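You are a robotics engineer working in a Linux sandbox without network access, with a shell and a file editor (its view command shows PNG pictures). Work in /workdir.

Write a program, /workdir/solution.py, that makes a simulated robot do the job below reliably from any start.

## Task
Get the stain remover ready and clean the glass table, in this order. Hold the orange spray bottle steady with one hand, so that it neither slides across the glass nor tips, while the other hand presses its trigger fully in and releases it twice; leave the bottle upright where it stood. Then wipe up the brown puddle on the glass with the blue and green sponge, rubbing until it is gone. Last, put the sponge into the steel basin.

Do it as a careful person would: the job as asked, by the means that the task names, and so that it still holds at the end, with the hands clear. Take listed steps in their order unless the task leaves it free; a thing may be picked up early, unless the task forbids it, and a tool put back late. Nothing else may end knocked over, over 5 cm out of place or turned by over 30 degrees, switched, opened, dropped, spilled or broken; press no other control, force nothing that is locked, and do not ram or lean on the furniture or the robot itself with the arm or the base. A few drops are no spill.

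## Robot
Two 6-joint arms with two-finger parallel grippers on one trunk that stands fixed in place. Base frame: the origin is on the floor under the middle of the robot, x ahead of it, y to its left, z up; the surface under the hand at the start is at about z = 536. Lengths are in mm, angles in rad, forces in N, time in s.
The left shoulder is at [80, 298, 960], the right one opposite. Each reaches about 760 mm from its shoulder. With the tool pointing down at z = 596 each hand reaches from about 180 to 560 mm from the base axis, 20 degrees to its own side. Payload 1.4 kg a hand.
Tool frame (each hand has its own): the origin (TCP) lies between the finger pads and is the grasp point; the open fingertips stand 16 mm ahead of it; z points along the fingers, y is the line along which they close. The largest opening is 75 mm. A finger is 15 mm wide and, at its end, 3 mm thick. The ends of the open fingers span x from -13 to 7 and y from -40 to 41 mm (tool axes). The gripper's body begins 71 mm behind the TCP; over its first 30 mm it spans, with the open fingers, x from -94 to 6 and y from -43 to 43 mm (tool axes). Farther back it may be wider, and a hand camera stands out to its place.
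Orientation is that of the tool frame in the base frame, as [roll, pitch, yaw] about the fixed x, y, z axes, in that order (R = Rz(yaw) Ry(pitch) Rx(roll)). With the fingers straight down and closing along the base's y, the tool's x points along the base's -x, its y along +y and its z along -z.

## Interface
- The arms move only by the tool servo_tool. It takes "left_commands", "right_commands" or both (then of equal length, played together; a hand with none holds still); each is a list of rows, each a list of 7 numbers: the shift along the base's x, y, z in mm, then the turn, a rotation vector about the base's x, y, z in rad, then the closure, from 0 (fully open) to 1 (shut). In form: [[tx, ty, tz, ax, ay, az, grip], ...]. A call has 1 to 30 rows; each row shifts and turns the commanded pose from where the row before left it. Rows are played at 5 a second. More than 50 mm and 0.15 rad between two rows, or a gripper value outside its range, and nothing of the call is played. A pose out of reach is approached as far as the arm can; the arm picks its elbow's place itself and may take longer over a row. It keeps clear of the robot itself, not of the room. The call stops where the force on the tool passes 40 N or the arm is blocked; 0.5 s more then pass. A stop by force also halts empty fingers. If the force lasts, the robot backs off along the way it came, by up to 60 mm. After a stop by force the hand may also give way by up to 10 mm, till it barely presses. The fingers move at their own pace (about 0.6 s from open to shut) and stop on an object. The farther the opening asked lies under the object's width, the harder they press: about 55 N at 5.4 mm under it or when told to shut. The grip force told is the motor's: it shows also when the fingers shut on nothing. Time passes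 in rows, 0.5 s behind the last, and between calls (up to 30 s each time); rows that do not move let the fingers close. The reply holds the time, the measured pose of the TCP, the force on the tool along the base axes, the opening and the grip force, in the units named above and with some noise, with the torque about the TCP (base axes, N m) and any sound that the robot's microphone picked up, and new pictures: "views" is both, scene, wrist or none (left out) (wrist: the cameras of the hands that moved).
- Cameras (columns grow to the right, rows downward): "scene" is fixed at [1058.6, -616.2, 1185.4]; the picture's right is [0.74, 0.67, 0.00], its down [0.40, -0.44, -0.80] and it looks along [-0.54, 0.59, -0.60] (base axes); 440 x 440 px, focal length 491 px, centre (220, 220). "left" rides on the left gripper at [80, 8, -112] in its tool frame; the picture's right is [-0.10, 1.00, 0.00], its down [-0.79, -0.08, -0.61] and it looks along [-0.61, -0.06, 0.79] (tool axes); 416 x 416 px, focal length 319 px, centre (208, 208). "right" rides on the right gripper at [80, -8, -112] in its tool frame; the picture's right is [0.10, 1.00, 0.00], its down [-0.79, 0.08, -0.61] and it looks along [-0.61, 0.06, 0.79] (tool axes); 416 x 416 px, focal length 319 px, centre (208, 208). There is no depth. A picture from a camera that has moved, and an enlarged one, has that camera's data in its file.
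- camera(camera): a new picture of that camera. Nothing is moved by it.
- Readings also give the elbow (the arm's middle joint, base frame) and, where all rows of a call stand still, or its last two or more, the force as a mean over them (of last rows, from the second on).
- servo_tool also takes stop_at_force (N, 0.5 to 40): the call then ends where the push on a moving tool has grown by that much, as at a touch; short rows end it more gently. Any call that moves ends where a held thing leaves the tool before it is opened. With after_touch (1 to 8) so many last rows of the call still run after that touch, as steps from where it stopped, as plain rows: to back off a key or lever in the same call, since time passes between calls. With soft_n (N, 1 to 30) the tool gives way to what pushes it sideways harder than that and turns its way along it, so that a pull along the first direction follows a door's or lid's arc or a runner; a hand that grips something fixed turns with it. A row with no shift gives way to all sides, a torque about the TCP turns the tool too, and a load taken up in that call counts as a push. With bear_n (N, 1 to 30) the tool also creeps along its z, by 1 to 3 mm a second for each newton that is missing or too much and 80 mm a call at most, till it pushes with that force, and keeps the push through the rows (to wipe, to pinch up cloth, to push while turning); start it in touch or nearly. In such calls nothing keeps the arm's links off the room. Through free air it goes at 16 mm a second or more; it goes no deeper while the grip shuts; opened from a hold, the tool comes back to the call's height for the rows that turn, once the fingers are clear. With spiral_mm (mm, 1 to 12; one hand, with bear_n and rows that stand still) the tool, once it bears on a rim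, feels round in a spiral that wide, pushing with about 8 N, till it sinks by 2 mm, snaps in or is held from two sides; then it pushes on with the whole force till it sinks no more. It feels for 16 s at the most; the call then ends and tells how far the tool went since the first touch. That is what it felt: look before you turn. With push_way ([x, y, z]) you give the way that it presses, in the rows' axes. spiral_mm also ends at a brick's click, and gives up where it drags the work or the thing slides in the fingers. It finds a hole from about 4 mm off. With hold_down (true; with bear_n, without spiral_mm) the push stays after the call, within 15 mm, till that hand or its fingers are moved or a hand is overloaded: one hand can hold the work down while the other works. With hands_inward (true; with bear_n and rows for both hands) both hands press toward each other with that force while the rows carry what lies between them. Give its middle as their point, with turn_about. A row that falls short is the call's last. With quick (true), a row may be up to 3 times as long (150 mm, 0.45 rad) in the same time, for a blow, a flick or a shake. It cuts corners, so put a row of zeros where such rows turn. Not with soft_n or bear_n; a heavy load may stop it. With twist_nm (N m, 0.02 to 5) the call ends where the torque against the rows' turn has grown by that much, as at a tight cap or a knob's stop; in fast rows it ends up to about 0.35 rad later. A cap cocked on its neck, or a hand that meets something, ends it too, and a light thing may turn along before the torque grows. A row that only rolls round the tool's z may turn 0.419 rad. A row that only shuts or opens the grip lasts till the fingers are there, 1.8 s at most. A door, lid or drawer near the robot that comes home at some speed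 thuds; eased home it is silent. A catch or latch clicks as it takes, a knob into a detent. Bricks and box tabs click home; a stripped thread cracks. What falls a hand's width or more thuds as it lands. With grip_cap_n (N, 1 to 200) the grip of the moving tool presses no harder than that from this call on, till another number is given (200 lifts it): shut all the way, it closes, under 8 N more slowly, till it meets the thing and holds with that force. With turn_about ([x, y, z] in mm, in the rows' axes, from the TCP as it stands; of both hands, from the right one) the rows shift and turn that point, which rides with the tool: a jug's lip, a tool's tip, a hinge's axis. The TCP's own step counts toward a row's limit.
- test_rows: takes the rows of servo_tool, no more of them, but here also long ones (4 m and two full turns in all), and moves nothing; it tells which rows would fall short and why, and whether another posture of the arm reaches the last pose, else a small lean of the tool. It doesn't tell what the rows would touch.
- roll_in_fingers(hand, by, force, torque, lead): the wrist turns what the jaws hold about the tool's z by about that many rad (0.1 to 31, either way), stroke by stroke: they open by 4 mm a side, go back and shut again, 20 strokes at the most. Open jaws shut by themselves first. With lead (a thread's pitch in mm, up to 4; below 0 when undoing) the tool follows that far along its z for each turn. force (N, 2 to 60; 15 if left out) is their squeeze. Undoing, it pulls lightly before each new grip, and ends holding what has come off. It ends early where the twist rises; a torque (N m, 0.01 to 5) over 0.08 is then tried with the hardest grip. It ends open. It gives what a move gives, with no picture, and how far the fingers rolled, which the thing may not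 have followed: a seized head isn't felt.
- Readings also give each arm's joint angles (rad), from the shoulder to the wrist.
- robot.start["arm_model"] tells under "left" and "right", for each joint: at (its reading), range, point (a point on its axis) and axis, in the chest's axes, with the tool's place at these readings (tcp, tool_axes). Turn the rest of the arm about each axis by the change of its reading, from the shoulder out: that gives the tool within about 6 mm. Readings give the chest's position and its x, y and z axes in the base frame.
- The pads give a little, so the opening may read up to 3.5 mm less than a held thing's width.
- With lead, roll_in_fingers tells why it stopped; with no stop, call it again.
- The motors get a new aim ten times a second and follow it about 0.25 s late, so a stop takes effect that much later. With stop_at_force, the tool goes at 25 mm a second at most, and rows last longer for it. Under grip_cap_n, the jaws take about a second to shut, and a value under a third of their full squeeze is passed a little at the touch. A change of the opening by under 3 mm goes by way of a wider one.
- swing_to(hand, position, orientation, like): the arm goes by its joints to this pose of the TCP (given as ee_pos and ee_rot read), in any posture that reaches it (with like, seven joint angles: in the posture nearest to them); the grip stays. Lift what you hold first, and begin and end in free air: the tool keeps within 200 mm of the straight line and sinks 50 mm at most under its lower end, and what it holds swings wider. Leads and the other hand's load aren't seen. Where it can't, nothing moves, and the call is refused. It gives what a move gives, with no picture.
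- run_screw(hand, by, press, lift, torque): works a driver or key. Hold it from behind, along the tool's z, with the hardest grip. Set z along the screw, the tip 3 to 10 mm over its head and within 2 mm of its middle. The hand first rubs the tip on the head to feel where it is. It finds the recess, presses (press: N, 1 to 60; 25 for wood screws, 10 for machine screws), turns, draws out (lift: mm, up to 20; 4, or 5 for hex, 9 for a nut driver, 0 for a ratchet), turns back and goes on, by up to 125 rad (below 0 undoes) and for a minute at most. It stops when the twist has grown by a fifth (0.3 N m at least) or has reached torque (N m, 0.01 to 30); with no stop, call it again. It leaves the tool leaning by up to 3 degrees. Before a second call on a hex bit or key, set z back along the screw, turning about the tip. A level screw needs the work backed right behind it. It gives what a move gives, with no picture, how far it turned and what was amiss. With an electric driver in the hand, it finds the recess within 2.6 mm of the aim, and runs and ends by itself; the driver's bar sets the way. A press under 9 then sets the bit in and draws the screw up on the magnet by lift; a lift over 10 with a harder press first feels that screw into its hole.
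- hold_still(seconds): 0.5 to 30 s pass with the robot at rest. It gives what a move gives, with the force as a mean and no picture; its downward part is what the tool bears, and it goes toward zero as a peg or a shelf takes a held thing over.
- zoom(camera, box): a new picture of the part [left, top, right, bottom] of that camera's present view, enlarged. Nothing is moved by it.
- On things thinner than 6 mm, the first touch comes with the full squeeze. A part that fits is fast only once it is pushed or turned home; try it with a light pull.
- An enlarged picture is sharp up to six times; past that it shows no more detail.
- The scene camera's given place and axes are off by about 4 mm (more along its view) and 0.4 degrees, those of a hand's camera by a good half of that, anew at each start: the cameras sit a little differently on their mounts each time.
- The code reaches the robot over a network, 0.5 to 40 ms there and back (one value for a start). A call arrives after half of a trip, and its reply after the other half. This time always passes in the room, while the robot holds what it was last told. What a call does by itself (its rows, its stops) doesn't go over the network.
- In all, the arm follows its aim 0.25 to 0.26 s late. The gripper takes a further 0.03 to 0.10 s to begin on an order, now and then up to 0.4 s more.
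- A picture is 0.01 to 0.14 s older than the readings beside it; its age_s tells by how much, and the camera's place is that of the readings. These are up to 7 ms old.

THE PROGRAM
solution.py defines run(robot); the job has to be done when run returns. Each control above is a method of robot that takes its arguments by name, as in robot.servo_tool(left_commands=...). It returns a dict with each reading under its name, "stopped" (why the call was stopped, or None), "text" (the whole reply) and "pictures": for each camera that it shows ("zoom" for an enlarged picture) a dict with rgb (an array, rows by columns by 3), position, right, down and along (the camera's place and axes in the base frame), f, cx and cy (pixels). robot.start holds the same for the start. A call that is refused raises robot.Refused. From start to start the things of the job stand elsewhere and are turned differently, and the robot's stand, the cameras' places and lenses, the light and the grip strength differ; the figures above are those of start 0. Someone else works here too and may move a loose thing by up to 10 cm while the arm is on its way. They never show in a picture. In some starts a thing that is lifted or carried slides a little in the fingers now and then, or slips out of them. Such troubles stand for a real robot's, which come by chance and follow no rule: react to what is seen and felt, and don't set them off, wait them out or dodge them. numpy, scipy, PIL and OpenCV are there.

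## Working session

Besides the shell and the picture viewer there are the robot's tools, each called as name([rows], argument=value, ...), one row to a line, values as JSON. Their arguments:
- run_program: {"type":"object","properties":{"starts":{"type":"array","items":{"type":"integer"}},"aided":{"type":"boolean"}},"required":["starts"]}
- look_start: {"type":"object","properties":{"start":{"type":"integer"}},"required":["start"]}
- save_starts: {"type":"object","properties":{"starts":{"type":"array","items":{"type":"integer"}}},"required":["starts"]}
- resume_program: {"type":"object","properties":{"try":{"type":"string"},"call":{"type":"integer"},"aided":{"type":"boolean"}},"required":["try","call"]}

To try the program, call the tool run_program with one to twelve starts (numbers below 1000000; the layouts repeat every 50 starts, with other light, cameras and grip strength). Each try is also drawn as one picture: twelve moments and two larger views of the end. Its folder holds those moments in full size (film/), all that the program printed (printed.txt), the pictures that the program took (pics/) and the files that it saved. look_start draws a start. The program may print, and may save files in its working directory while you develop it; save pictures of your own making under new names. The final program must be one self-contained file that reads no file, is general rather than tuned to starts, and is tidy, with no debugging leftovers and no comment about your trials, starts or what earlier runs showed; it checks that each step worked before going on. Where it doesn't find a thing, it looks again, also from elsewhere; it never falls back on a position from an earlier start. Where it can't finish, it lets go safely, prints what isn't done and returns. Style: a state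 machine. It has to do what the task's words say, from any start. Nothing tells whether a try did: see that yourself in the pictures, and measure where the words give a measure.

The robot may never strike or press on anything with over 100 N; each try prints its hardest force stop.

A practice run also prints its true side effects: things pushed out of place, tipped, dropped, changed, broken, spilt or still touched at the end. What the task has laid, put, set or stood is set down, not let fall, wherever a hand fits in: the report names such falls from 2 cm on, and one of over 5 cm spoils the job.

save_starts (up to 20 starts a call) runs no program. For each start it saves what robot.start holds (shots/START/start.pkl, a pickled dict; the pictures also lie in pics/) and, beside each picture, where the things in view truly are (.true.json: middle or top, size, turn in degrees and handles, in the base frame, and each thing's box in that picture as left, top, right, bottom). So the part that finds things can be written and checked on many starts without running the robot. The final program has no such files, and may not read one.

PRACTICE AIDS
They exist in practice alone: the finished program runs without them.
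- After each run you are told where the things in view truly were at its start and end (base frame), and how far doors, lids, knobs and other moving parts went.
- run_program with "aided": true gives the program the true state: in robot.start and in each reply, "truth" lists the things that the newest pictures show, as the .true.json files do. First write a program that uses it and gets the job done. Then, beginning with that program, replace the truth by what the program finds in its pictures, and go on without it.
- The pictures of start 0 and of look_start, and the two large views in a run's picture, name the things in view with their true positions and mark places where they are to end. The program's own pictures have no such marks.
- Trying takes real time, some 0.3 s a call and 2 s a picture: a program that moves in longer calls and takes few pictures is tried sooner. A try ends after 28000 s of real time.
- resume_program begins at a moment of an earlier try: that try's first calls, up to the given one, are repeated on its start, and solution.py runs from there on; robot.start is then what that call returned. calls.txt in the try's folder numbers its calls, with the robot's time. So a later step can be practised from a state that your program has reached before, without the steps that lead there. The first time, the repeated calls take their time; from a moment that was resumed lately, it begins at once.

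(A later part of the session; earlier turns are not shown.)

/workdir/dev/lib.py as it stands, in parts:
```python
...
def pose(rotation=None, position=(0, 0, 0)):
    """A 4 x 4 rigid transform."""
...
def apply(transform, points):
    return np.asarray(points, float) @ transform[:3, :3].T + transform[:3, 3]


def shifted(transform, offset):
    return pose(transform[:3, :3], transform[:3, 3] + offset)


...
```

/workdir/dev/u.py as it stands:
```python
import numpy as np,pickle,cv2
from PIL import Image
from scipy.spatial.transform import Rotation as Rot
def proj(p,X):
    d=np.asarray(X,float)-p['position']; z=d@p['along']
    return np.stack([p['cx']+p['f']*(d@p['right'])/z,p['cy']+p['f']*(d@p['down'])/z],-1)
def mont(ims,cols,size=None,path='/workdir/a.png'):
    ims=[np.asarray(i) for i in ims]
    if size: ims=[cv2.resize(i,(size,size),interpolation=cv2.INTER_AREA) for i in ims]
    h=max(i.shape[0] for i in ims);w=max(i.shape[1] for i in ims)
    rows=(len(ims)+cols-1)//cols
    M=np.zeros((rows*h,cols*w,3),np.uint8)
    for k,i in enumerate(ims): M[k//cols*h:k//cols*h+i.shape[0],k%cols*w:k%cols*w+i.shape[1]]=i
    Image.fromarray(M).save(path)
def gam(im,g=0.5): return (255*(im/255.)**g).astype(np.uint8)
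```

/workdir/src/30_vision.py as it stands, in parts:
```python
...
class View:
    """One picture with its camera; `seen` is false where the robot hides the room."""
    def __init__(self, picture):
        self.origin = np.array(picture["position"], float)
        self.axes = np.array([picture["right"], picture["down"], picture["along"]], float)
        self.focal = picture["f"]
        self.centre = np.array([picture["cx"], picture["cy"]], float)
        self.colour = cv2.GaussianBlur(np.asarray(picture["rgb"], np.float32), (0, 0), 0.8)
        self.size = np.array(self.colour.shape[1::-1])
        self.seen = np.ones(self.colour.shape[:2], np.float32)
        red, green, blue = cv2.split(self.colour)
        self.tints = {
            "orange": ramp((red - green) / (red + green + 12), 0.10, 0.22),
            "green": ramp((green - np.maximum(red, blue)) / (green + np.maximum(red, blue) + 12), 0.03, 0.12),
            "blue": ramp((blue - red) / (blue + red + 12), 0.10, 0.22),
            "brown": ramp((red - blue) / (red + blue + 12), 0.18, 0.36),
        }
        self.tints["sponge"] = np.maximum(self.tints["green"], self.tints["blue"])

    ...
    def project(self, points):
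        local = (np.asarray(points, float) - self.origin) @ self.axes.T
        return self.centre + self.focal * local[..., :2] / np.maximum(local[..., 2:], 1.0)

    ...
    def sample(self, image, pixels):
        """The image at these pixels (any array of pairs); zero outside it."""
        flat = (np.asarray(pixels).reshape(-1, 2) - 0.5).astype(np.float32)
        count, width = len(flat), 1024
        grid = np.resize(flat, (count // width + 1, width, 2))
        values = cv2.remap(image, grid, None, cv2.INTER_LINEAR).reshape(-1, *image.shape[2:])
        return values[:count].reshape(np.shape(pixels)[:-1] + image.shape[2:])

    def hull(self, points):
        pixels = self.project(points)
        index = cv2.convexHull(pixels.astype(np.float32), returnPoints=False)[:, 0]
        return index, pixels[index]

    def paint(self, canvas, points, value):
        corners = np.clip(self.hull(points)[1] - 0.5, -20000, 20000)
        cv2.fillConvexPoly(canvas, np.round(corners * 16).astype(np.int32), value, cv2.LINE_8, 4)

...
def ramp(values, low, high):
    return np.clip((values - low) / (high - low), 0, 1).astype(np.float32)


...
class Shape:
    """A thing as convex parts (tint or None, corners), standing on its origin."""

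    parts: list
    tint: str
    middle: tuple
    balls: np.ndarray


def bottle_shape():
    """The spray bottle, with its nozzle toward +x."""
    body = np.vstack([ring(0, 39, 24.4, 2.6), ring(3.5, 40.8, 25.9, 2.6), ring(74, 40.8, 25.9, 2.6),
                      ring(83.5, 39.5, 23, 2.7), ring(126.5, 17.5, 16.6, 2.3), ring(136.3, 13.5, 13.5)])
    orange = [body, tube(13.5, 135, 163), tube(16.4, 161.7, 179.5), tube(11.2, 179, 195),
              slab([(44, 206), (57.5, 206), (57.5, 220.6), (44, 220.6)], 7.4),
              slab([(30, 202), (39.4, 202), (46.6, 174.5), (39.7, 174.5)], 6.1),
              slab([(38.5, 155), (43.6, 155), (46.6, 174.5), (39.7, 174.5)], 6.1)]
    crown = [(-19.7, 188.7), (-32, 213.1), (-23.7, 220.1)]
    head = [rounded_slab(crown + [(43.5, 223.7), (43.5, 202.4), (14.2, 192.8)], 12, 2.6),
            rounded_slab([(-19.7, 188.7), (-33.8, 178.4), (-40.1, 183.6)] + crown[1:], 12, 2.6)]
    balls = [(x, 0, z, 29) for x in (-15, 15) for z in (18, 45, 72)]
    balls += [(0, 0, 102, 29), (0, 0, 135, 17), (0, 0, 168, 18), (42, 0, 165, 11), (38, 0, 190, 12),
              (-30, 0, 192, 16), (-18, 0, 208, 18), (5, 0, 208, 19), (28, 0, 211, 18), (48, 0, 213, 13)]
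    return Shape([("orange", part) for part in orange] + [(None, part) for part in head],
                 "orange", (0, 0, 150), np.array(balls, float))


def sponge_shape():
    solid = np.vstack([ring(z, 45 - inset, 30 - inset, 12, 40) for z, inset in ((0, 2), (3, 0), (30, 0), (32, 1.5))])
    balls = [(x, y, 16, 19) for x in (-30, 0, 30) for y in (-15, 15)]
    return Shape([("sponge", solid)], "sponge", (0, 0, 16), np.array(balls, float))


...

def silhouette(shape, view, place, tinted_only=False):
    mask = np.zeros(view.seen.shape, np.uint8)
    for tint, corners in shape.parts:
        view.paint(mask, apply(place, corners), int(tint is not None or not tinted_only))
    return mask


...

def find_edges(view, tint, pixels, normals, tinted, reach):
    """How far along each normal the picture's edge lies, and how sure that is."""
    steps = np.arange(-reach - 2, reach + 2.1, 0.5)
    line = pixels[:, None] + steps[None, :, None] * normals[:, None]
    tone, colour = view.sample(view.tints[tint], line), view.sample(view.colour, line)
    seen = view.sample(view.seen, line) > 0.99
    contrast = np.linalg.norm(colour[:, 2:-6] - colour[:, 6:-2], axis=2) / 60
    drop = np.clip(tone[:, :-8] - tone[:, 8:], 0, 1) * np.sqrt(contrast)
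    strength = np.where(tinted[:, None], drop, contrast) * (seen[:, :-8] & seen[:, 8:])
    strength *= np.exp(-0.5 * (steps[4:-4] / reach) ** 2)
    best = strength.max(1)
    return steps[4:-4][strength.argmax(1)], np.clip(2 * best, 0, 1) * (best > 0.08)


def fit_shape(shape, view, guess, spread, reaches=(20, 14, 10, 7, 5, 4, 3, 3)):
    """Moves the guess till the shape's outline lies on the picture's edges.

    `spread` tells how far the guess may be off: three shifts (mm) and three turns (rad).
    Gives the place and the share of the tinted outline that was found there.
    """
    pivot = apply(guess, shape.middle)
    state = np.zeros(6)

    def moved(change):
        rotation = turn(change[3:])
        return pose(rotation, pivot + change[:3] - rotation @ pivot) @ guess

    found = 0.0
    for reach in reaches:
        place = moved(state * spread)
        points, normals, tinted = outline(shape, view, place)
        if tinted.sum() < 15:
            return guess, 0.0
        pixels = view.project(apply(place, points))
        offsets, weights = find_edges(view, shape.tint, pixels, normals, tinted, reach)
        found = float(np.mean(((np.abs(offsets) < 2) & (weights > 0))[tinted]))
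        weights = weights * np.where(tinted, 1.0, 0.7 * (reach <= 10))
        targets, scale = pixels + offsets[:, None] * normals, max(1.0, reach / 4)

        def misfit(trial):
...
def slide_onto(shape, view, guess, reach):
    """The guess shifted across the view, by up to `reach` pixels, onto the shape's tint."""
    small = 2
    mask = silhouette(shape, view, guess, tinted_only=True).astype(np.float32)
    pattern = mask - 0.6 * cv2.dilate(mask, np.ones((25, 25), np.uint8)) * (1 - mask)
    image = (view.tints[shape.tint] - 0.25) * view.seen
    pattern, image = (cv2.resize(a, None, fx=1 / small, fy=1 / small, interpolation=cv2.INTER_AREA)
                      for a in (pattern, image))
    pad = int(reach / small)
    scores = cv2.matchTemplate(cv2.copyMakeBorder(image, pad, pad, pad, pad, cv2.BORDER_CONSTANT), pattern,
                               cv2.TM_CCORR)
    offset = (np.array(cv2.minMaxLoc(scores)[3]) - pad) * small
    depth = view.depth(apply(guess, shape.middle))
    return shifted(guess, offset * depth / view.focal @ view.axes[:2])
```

View /workdir/a.png

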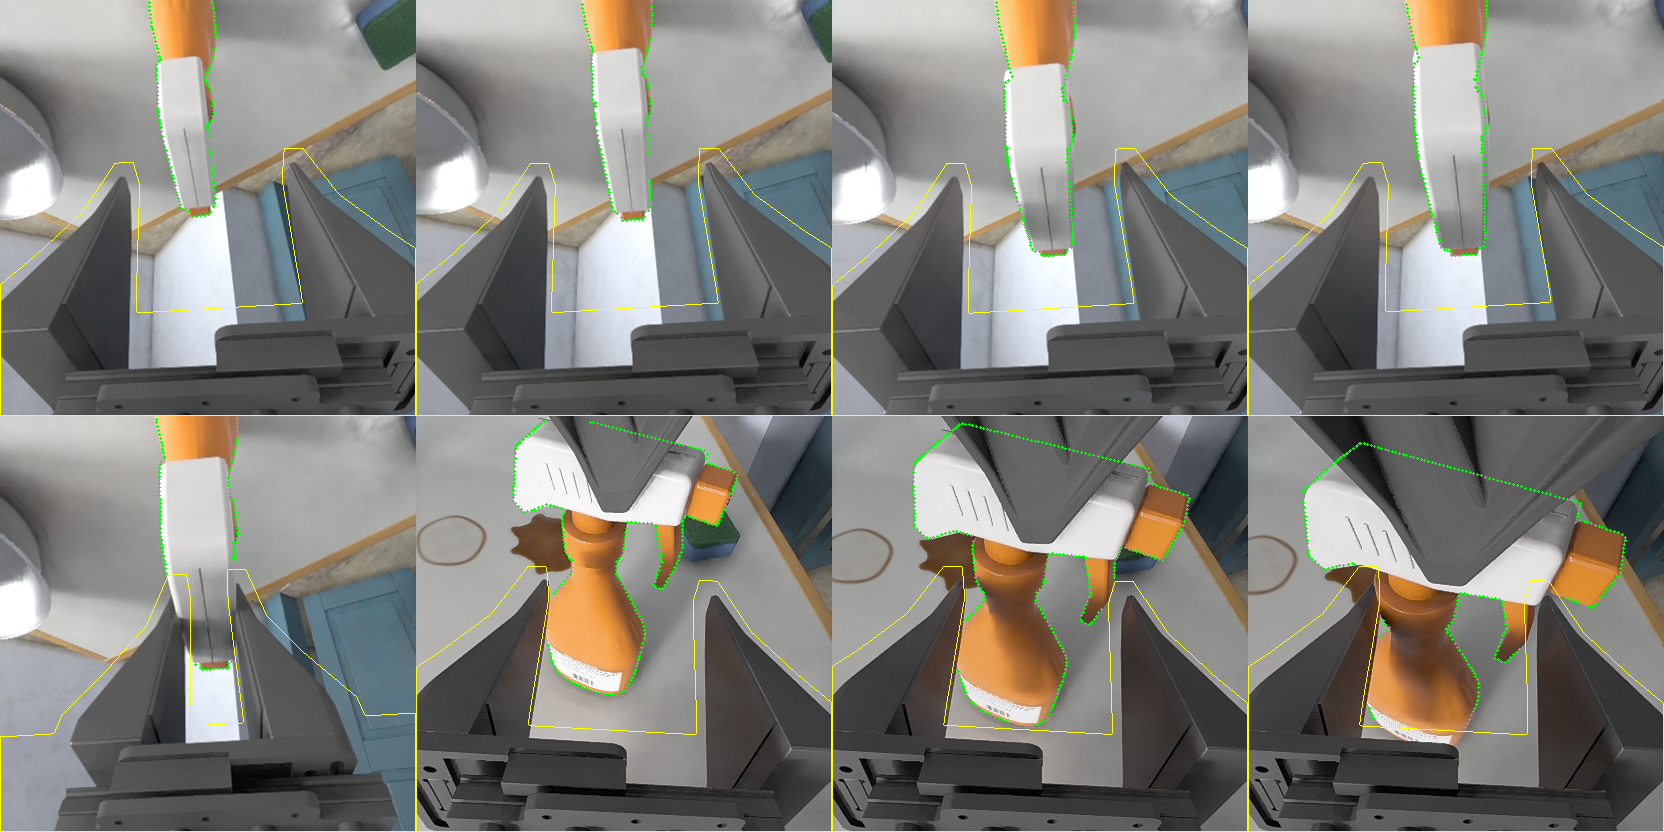

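```bash
cd /workdir; python3 - <<'E'
s=open('/workdir/src/30_vision.py').read()
i=s.index("def silhouette");j=s.index("def fit_shape")
s=s[:i]+'''def silhouette(view, place, parts):
    mask = np.zeros(view.seen.shape, np.uint8)
    for _, corners in parts:
        view.paint(mask, apply(place, corners), 1)
    return mask.astype(np.float32)


def outline(shape, view, place, spacing=4.0):
    """Points of the shape (own frame) on its visible outline, their normals in the picture, and their kind.

    The kind is 1 where the tint lies inside, -1 where it lies outside and 0 for an edge without it.
    """
    points, normals, tinted = [], [], []
    for tint, corners in shape.parts:
        index, pixels = view.hull(apply(place, corners))
        edges = np.roll(pixels, -1, 0) - pixels
        lengths = np.linalg.norm(edges, axis=1) + 1e-9
        marks = np.concatenate([[0], np.cumsum(lengths)])
        along = np.arange(spacing / 2, marks[-1], max(spacing, marks[-1] / 400))
        k = np.searchsorted(marks, along, "right") - 1
        share = ((along - marks[k]) / lengths[k])[:, None]
        points.append(corners[index[k]] * (1 - share) + corners[np.roll(index, -1)[k]] * share)
        normals.append(np.column_stack([edges[k, 1], -edges[k, 0]]) / lengths[k, None])
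        tinted.append(np.full(len(k), tint))
    points, normals, tinted = np.vstack(points), np.vstack(normals), np.concatenate(tinted)
    probes = view.project(apply(place, points))[:, None] + np.array([-4, 2.5, 5])[:, None] * normals[:, None]

    def beside(parts):
        return view.sample(silhouette(view, place, parts), probes[:, 1:])

    keep, kinds = beside(shape.parts).max(1) < 0.3, tinted.astype(int)
    lower, upper = shape.parts[:shape.lower], shape.parts[shape.lower:]
    if lower and apply(np.linalg.inv(place), view.origin)[2] > points[:, 2].max():
        over = ~tinted & (beside(lower).min(1) > 0.7) & (beside(upper).max(1) < 0.3)
        keep, kinds[over] = keep | over, -1
    keep &= view.sample(view.seen, probes).min(1) > 0.99
    return points[keep], normals[keep], kinds[keep]


def find_edges(view, tint, pixels, normals, kinds, reach):
    """How far along each normal the picture's edge lies, and how sure that is."""
    steps = np.arange(-reach - 2, reach + 2.1, 0.5)
    line = pixels[:, None] + steps[None, :, None] * normals[:, None]
    tone, colour = view.sample(view.tints[tint], line), view.sample(view.colour, line)
    seen = view.sample(view.seen, line) > 0.99
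    contrast = np.linalg.norm(colour[:, 2:-6] - colour[:, 6:-2], axis=2) / 60
    drop = np.clip(kinds[:, None] * (tone[:, :-8] - tone[:, 8:]), 0, 1) * np.sqrt(contrast)
    strength = np.where(kinds[:, None] != 0, drop, contrast) * (seen[:, :-8] & seen[:, 8:])
    strength *= np.exp(-0.5 * (steps[4:-4] / reach) ** 2)
    best = strength.max(1)
    return steps[4:-4][strength.argmax(1)], np.clip(2 * best, 0, 1) * (best > 0.08)


'''+s[j:]
s=s.replace('''points, normals, tinted = outline(shape, view, place)
''','''points, normals, kinds = outline(shape, view, place)
        tinted = kinds != 0
''').replace("pixels, normals, tinted, reach)","pixels, normals, kinds, reach)")
s=s.replace("mask = silhouette(shape, view, guess, tinted_only=True).astype(np.float32)","mask = silhouette(view, guess, [part for part in shape.parts if part[0]])")
s=s.replace('''(tint or None, corners), standing on its origin."""''','''(tinted or not, corners), standing on its origin.

    The first `lower` parts lie behind the untinted ones when it is seen from above.
    """''').replace("    balls: np.ndarray\n","    balls: np.ndarray = None\n    lower: int = 0\n")
s=s.replace('[("orange", part) for part in orange] + [(None, part)','[(True, part) for part in orange] + [(False, part)').replace('(0, 0, 150), np.array(balls, float))','(0, 0, 150), np.array(balls, float), lower=3)').replace('[("sponge", solid)]','[(True, solid)]')
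s=s.replace('''        self.tints["sponge"] =''','''        self.tints["dark"] = ramp(-np.log(red + green + blue + 30), -7.0, -3.4) * 4
        self.tints["sponge"] =''')
open('/workdir/src/30_vision.py','w').write(s)
E
cat src/[1-6]* > dev/lib.py; cd dev; cat > fing.py <<'E'
from lib import *
from u import mont,gam
import pickle
np.set_printoptions(suppress=True,precision=1,linewidth=200)
def fingers(p,o=75):
    lv=[(16+p[0],-3+p[1],6,0.5+p[2],2+p[3]),(13,-7+p[4],7,p[5],3+p[6]),(-8,-25+p[7],7,1+p[8],6+p[9]),(-28,-42+p[10],7,2+p[11],11+p[12])]
    return Shape([(True,np.array([(x,s*(o/2+y),z) for z,far,near,inner,outer in pair for x in(far,near) for y in(inner,outer)],float)) for pair in itertools.pairwise(lv) for s in(-1,1)],'dark',(0,0,0))
D=[]
for i in range(30):
    s=pickle.load(open(f'../shots/{i}/start.pkl','rb'))
    for h in('left','right'):
        v=View(s['pictures'][h]);T=pose(Rotation.from_euler('xyz',s[h+'_ee_rot']).as_matrix(),s[h+'_ee_pos'])
        v.seen[int(v.project(apply(T,(7,0,-22)))[1]):]=0;D.append((v,T,s['pictures'][h]['rgb']))
p=np.zeros(13)
for it in range(4):
    S=fingers(p);obs=[];offs=[];fs=[]
    for v,T,_ in D:
        P,f=fit_shape(S,v,T,np.array([3,3,3,.001,.001,.001]),(10,6,4,3));offs.append((np.linalg.inv(T)@P)[:3,3]);fs.append(f)
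        pts,n,k=outline(S,v,P);u=v.project(apply(P,pts));d,w=find_edges(v,'dark',u,n,k,4)
        J=[]
        V0=np.vstack([c for _,c in S.parts]);
        # move each point with its nearest level corners (linear in z)
        obs.append((v,P,pts,n,u+d[:,None]*n,w))
    offs=np.array(offs);m=offs.mean(0);print(m,offs.std(0),np.round(np.percentile(fs,[0,10,50]),2))
    def hullres(p):
        S2=fingers(p);r=[p*2]
        for (v,P,pts,n,tg,w),(_,T,_) in list(zip(obs,D))[::3]:
            P2=shifted(P,-T[:3,:3]@m);e=np.full(len(tg),1e9)
            for _,c in S2.parts:
                H=v.hull(apply(P2,c))[1].astype(np.float32)
                e=np.minimum(e,[-cv2.pointPolygonTest(H,(float(a),float(b)),True) for a,b in tg])
            r.append(w*e/(1+e*e)**.35)
        return np.concatenate(r)
    p=least_squares(hullres,p+1e-3,diff_step=None,x_scale=1,jac=lambda p:np.array([(hullres(p+.1*e)-hullres(p-.1*e))/.2 for e in np.eye(13)]).T,max_nfev=4).x;print(p)
ims=[]
for (v,P,pts,n,tg,w),(_,T,rgb) in list(zip(obs,D))[:60:6]:
    im=gam(rgb,.7).copy()
    for u in v.project(apply(P,pts)): im[int(u[1]),int(u[0])]=(0,255,0)
    ims.append(im[130:290,40:376])
mont(ims,5)
E
time python3 fing.py
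```

```text
[-0.4 -0.3  0.6] [1.8 1.6 1.9] [0.4 0.7 0.9]
[-0.  0. -0. -0.  0. -0. -0.  0. -0. -0.  0.  0.  0.]
[-0.4 -0.3  0.6] [1.8 1.6 1.9] [0.5 0.7 0.9]
[-0.   0.  -0.  -0.   0.  -0.  -0.1 -0.  -0.  -0.1  0.   0.   0. ]
[-0.3 -0.3  0.6] [1.8 1.6 1.9] [0.4 0.7 0.9]
[-0.8 -0.  -0.3 -0.   0.  -0.  -0.6 -0.  -0.2 -0.1  0.   0.   0.6]
[-0.1 -0.2  0.3] [1.8 1.7 1.9] [0.4 0.7 0.9]
[-1.1 -0.1 -0.5  0.1  0.1  0.  -0.7 -0.1 -0.4 -0.2  0.   0.   1.1]
real	0m54.326s
user	0m49.815s
sys	0m1.542s
```

View /workdir/a.png

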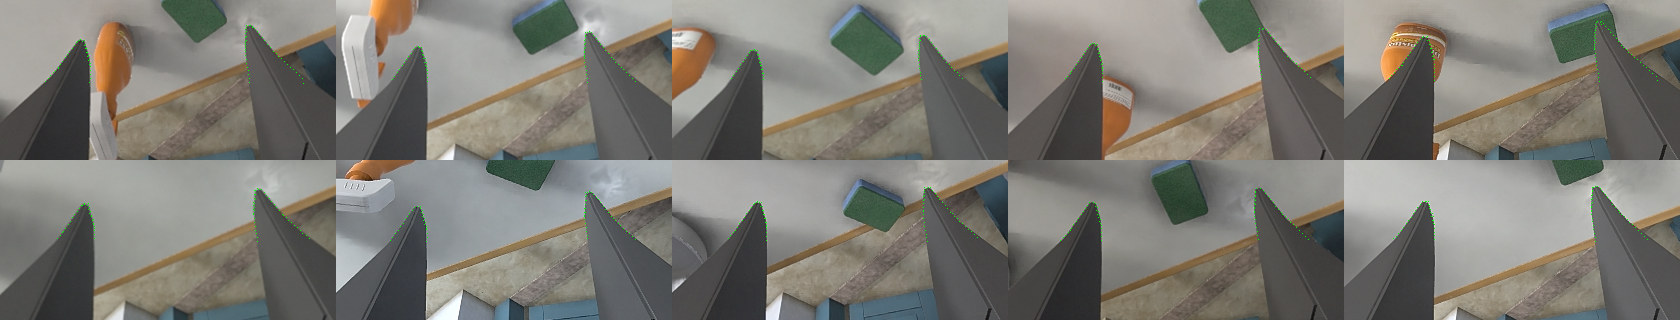

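```bash
cd /workdir && ls -la . src dev runs && cat build.sh && cat src/10_geometry.py src/20_arm.py
```

```text
.:
total 8420
drwxr-xr-x  9 agent agent    4096 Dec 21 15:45 .
drwxr-xr-x 22 root  root     4096 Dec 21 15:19 ..
drwxr-xr-x  2 agent agent    4096 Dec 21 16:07 __pycache__
-rw-r--r--  1 agent agent  697274 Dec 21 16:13 a.png
-rwxr-xr-x  1 agent agent      83 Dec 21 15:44 build.sh
drwxr-xr-x  2 agent agent    4096 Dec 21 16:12 dev
-rw-r--r--  1 agent agent 3083081 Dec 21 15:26 m0.png
-rw-r--r--  1 agent agent 3156353 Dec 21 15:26 m1.png
-rw-r--r--  1 agent agent 1593391 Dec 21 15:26 m2.png
drwxr-xr-x  2 agent agent    4096 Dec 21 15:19 pics
-rw-r--r--  1 agent agent    1113 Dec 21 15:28 rect.py
drwxr-xr-x 23 agent agent    4096 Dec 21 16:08 runs
drwxr-xr-x 32 agent agent    4096 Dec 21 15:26 shots
-rw-r--r--  1 agent agent   32638 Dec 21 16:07 solution.py
drwxr-xr-x  2 agent agent    4096 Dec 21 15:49 src
drwxr-xr-x  3 agent agent    4096 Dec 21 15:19 start0
-rw-r--r--  1 agent agent    1010 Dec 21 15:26 summ.py

dev:
total 100
drwxr-xr-x 2 agent agent  4096 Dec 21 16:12 .
drwxr-xr-x 9 agent agent  4096 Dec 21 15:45 ..
-rw-r--r-- 1 agent agent  2930 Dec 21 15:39 aik.py
-rw-r--r-- 1 agent agent  2725 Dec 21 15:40 clear.py
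-rw-r--r-- 1 agent agent   832 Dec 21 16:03 cover.py
-rw-r--r-- 1 agent agent  1290 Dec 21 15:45 exp_fric.py
-rw-r--r-- 1 agent agent  2791 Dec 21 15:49 exp_pump.py
-rw-r--r-- 1 agent agent  1290 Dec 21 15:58 exp_self.py
-rw-r--r-- 1 agent agent  2196 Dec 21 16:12 fing.py
-rw-r--r-- 1 agent agent   310 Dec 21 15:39 ik0.py
-rw-r--r-- 1 agent agent  1396 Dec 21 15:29 kin.py
-rw-r--r-- 1 agent agent 30489 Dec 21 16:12 lib.py
-rw-r--r-- 1 agent agent  2257 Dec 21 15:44 plan0.py
-rw-r--r-- 1 agent agent  5811 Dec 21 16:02 shape.py
-rw-r--r-- 1 agent agent   600 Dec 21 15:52 showfit.py
-rw-r--r-- 1 agent agent   846 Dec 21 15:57 t.py
-rw-r--r-- 1 agent agent   774 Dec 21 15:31 u.py

runs:
total 92
drwxr-xr-x 23 agent agent 4096 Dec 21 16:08 .
drwxr-xr-x  9 agent agent 4096 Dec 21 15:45 ..
drwxr-xr-x  3 agent agent 4096 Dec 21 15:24 002_start1
drwxr-xr-x  4 agent agent 4096 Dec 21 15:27 004_start0
drwxr-xr-x  4 agent agent 4096 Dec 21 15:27 004_start13
drwxr-xr-x  4 agent agent 4096 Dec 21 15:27 004_start18
drwxr-xr-x  4 agent agent 4096 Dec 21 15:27 004_start23
drwxr-xr-x  4 agent agent 4096 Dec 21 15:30 005_start21
drwxr-xr-x  4 agent agent 4096 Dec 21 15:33 006_start13
drwxr-xr-x  4 agent agent 4096 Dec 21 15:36 007_start14
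drwxr-xr-x  4 agent agent 4096 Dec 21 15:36 007_start19
drwxr-xr-x  4 agent agent 4096 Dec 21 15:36 007_start22
drwxr-xr-x  4 agent agent 4096 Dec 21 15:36 007_start3
drwxr-xr-x  4 agent agent 4096 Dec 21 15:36 007_start5
drwxr-xr-x  4 agent agent 4096 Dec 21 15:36 007_start9
drwxr-xr-x  4 agent agent 4096 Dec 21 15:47 008_start1
drwxr-xr-x  4 agent agent 4096 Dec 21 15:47 008_start7
drwxr-xr-x  4 agent agent 4096 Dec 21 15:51 009_start1
drwxr-xr-x  4 agent agent 4096 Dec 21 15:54 010_start14
drwxr-xr-x  4 agent agent 4096 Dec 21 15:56 011_start14
drwxr-xr-x  3 agent agent 4096 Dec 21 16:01 012_start1
drwxr-xr-x  4 agent agent 4096 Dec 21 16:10 013_start3
drwxr-xr-x  4 agent agent 4096 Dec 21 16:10 013_start6

src:
total 48
drwxr-xr-x 2 agent agent  4096 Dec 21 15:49 .
drwxr-xr-x 9 agent agent  4096 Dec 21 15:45 ..
-rw-r--r-- 1 agent agent  1734 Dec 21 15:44 10_geometry.py
-rw-r--r-- 1 agent agent  7201 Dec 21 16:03 20_arm.py
-rw-r--r-- 1 agent agent 12389 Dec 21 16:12 30_vision.py
-rw-r--r-- 1 agent agent  5665 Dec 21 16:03 50_motion.py
-rw-r--r-- 1 agent agent  3500 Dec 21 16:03 60_grasps.py
#!/bin/bash
cd /workdir; cat "$@" > solution.py; python3 -m py_compile solution.py
import itertools
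from dataclasses import dataclass

import cv2
import numpy as np
from scipy.optimize import least_squares
from scipy.spatial.transform import Rotation

TABLE_Z = 536.0
X, Y, UP = np.eye(3)


# --------------------------------------------------------------------------- geometry

def pose(rotation=None, position=(0, 0, 0)):
    """A 4 x 4 rigid transform."""
    result = np.eye(4)
    if rotation is not None:
        result[:3, :3] = rotation
    result[:3, 3] = position
    return result


def turn(vector):
    return Rotation.from_rotvec(np.asarray(vector, float)).as_matrix()


def turn_between(first, second):
    """The rotation vector that takes the first pose's axes to the second's."""
    return Rotation.from_matrix(second[:3, :3] @ first[:3, :3].T).as_rotvec()


def tool_axes(z, x):
    return np.column_stack([x, np.cross(z, x), z])


def apply(transform, points):
    return np.asarray(points, float) @ transform[:3, :3].T + transform[:3, 3]


def shifted(transform, offset):
    return pose(transform[:3, :3], transform[:3, 3] + offset)


def backed(tool, distance):
    """The tool pose drawn back along its fingers."""
    return shifted(tool, -distance * tool[:3, 2])


def standing(x, y, yaw):
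    return pose(turn(yaw * UP), (x, y, TABLE_Z))


def heading(transform):
    return np.arctan2(transform[1, 0], transform[0, 0])


def between(first, second, share):
    return pose(turn(share * turn_between(first, second)) @ first[:3, :3],
                first[:3, 3] + share * (second[:3, 3] - first[:3, 3]))


def distance(first, second):
    return float(np.linalg.norm(first[:3, 3] - second[:3, 3]))


def angle(first, second):
    return float(np.linalg.norm(turn_between(first, second)))


# --------------------------------------------------------------------------- arm model

JOINTS = [0, 1, 3, 4, 5, 6]
OPEN = 75.0


def hand_balls(opening, side):
    """Balls (x, y, z, radius) that cover a hand, in its tool frame."""
    finger = [(1, 2, 10, 7), (-4, 3, -4, 11), (-4, 6, -26, 12), (-26, 6, -28, 12),
              (-8, 14, -55, 17), (-42, 14, -56, 17), (-78, 14, -62, 17)]
    balls = [(x, s * (opening / 2 + y), z, r) for x, y, z, r in finger for s in (-1, 1)]
    balls += [(x, y, -82, 20) for x in (-12, -44, -76) for y in (-25, 25)]
    balls += [(-44, 0, -115, 32), (-82, 0, -104, 18), (-44, 0, -160, 35),
              (15, 0, -128, 10), (48, 4 * side, -127, 12), (85, 8 * side, -126, 19)]
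    return np.array(balls, float)


class Arm:
    """Closed-form kinematics of one arm: base yaw, three pitch joints, wrist yaw and roll."""

    UPPER, FORE, FORE_BEND = 264.0, 252.2, np.arctan2(60, 245)
    SHOULDER, LINK, WRIST = 20.0, 74.0, np.array([-44.0, 0.0, -166.3])

    def __init__(self, start, name):
        model = start["arm_model"][name]
        self.side = 1 if name == "left" else -1
        self.low, self.high = np.array(model["range"])[JOINTS].T
        self.root = np.array(start["chest position"]) + [*model["point"][0][:2], 0.0]

    def solve(self, tool):
        """The joint angles for a tool pose, and the room (rad) left to limits and full stretch."""
        x, z = tool[:3, 0], tool[:3, 2]
        wrist = apply(tool, self.WRIST) - self.root
        azimuth = np.arctan2(wrist[1], wrist[0])
        out = np.array([np.cos(azimuth), np.sin(azimuth), 0.0])
        pitch = np.arctan2(-z[2], z @ out)
        yaw = np.arcsin(np.clip(z[1] * out[0] - z[0] * out[1], -1, 1))
        reach = np.hypot(wrist[0], wrist[1]) - self.SHOULDER - self.LINK * np.cos(pitch)
        rise = wrist[2] + self.LINK * np.sin(pitch)
        span = np.hypot(reach, rise)
        a, b = self.UPPER, self.FORE
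        shoulder = np.pi / 2 - np.arctan2(rise, reach) - np.arccos(
            np.clip((a * a + span * span - b * b) / (2 * a * span), -1, 1))
        elbow = self.FORE_BEND + np.arccos(np.clip((span * span - a * a - b * b) / (2 * a * b), -1, 1))
        under = -np.sin(pitch) * out - np.cos(pitch) * UP
        roll = np.arctan2(np.cross(under, x) @ z, under @ x)
        q = np.array([-self.side * azimuth, shoulder, elbow, pitch - shoulder - elbow + np.pi / 2,
                      np.pi / 2 + self.side * yaw, -self.side * roll])
        room = min((q - self.low).min(), (self.high - q).min(), (a + b - span) / 100, 1.45 - abs(yaw))
        return q, room

    def chain(self, q):
        """The tool pose, and the shoulder, elbow, forearm corner, wrist motors as points."""
        azimuth = -self.side * q[0]
        out = np.array([np.cos(azimuth), np.sin(azimuth), 0.0])
        left = np.array([-out[1], out[0], 0.0])

        def along(pitch):
            return np.cos(pitch) * out - np.sin(pitch) * UP

        fore = q[1] + q[2] - np.pi / 2
        pitch, yaw, roll = fore + q[3], self.side * (q[4] - np.pi / 2), -self.side * q[5]
        shoulder = self.root + self.SHOULDER * out
        elbow = shoulder + self.UPPER * along(q[1] - np.pi / 2)
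        bend = elbow + self.FORE * along(fore - self.FORE_BEND)
        wrist = bend + self.LINK * along(pitch)
        z, under = np.cos(yaw) * along(pitch) + np.sin(yaw) * left, along(pitch + np.pi / 2)
        axes = tool_axes(z, np.cos(roll) * under + np.sin(roll) * np.cross(z, under))
        corner = bend - 200 * along(fore)
        return pose(axes, wrist - axes @ self.WRIST), (shoulder, elbow, corner, bend, wrist - 40 * under)

    def tool(self, q):
        return self.chain(q)[0]

    def balls(self, q, opening=OPEN, load=None):
        """Balls that cover the hand, what it holds (given in the tool frame) and the links."""
        tool, (shoulder, elbow, corner, bend, motor) = self.chain(q)
        hand = hand_balls(opening, self.side)
        if load is not None:
            hand = np.vstack([hand, load])
        links = [(*motor, 40), (*bend, 46), (*elbow, 52)]
        links += [(*(bend + s * (corner - bend)), 40) for s in (0.25, 0.5, 0.75, 1.0)]
        links += [(*(elbow + s * (shoulder - elbow)), 48) for s in (0.25, 0.5)]
        return np.vstack([placed(tool, hand), links])


def placed(transform, balls):
    return np.column_stack([apply(transform, balls[:, :3]), balls[:, 3]])


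def gaps(balls, obstacles):
    """How far each obstacle ball is from the nearest of these balls."""
    apart = np.linalg.norm(balls[:, None, :3] - obstacles[None, :, :3], axis=2)
    return (apart - balls[:, None, 3]).min(0) - obstacles[:, 3]


def clearances(balls, obstacles):
    """The room to each obstacle ball, to the table and to the robot's own chest and column."""
    centres, radii = balls[:, :3], balls[:, 3]
    table = centres[:, 2] - TABLE_Z
    chest = np.linalg.norm(np.maximum(np.abs(centres - (20, 0, 838)) - (150, 430, 38), 0), axis=1)
    column = np.hypot(centres[:, 0], centres[:, 1]) - 85
    return np.concatenate([gaps(balls, obstacles), [(room - radii).min() for room in (table, chest, column)]])


def plan_route(arm, begin, end, obstacles, opening, load, margin=25.0):
    """Joint angles in small steps from begin to end that keep clear of the obstacles, or None.

    An obstacle that is nearer than the margin to an end of the route may be that near close to this end.
    """
    def clearance(q):
        return clearances(arm.balls(q, opening, load), obstacles)

    def leg(first, second):
        steps = int(np.abs(second - first).max() / 0.04) + 1
        return [first + (second - first) * k / steps for k in range(1, steps + 1)]

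    ends = [(arm.tool(q), clearance(q)) for q in (begin, end)]

    def is_clear(q):
        tool = arm.tool(q)
        needed = np.min([room - 2 + 0.15 * distance(tool, at) for at, room in ends], axis=0)
        return (clearance(q) >= np.minimum(needed, margin)).all()

    def raised(tool, height):
        for inward in (0, 40, 80):
            toward = (arm.root - tool[:3, 3]) * [1, 1, 0]
            q, room = arm.solve(shifted(tool, height * UP + inward * toward / np.linalg.norm(toward)))
            if room > 0.03:
                return [q]
        return []

    def detours():
        yield []
        for first, second in ((0, 60), (60, 0), (60, 60), (0, 130), (130, 0), (130, 130), (220, 220), (300, 300)):
            yield [q for (at, _), height in zip(ends, (first, second)) if height for q in raised(at, height)]
        chance = np.random.default_rng(0)
        for attempt in range(400):
            spread = 0.2 + attempt / 600
            shares = [0.5] if attempt % 2 else [0.25, 0.75]
            yield [np.clip(begin + s * (end - begin) + chance.normal(0, spread, 6), arm.low + 0.15, arm.high - 0.15)
                   for s in shares]

    for stops in detours():
        if any(arm.solve(arm.tool(q))[1] < 0.02 or not is_clear(q) for q in stops):
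            continue
        path = [q for a, b in itertools.pairwise([begin, *stops, end]) for q in leg(a, b)]
        if all(is_clear(q) for q in path[::2]) and all(is_clear(q) for q in path[1::2]):
            return path
    return None
```

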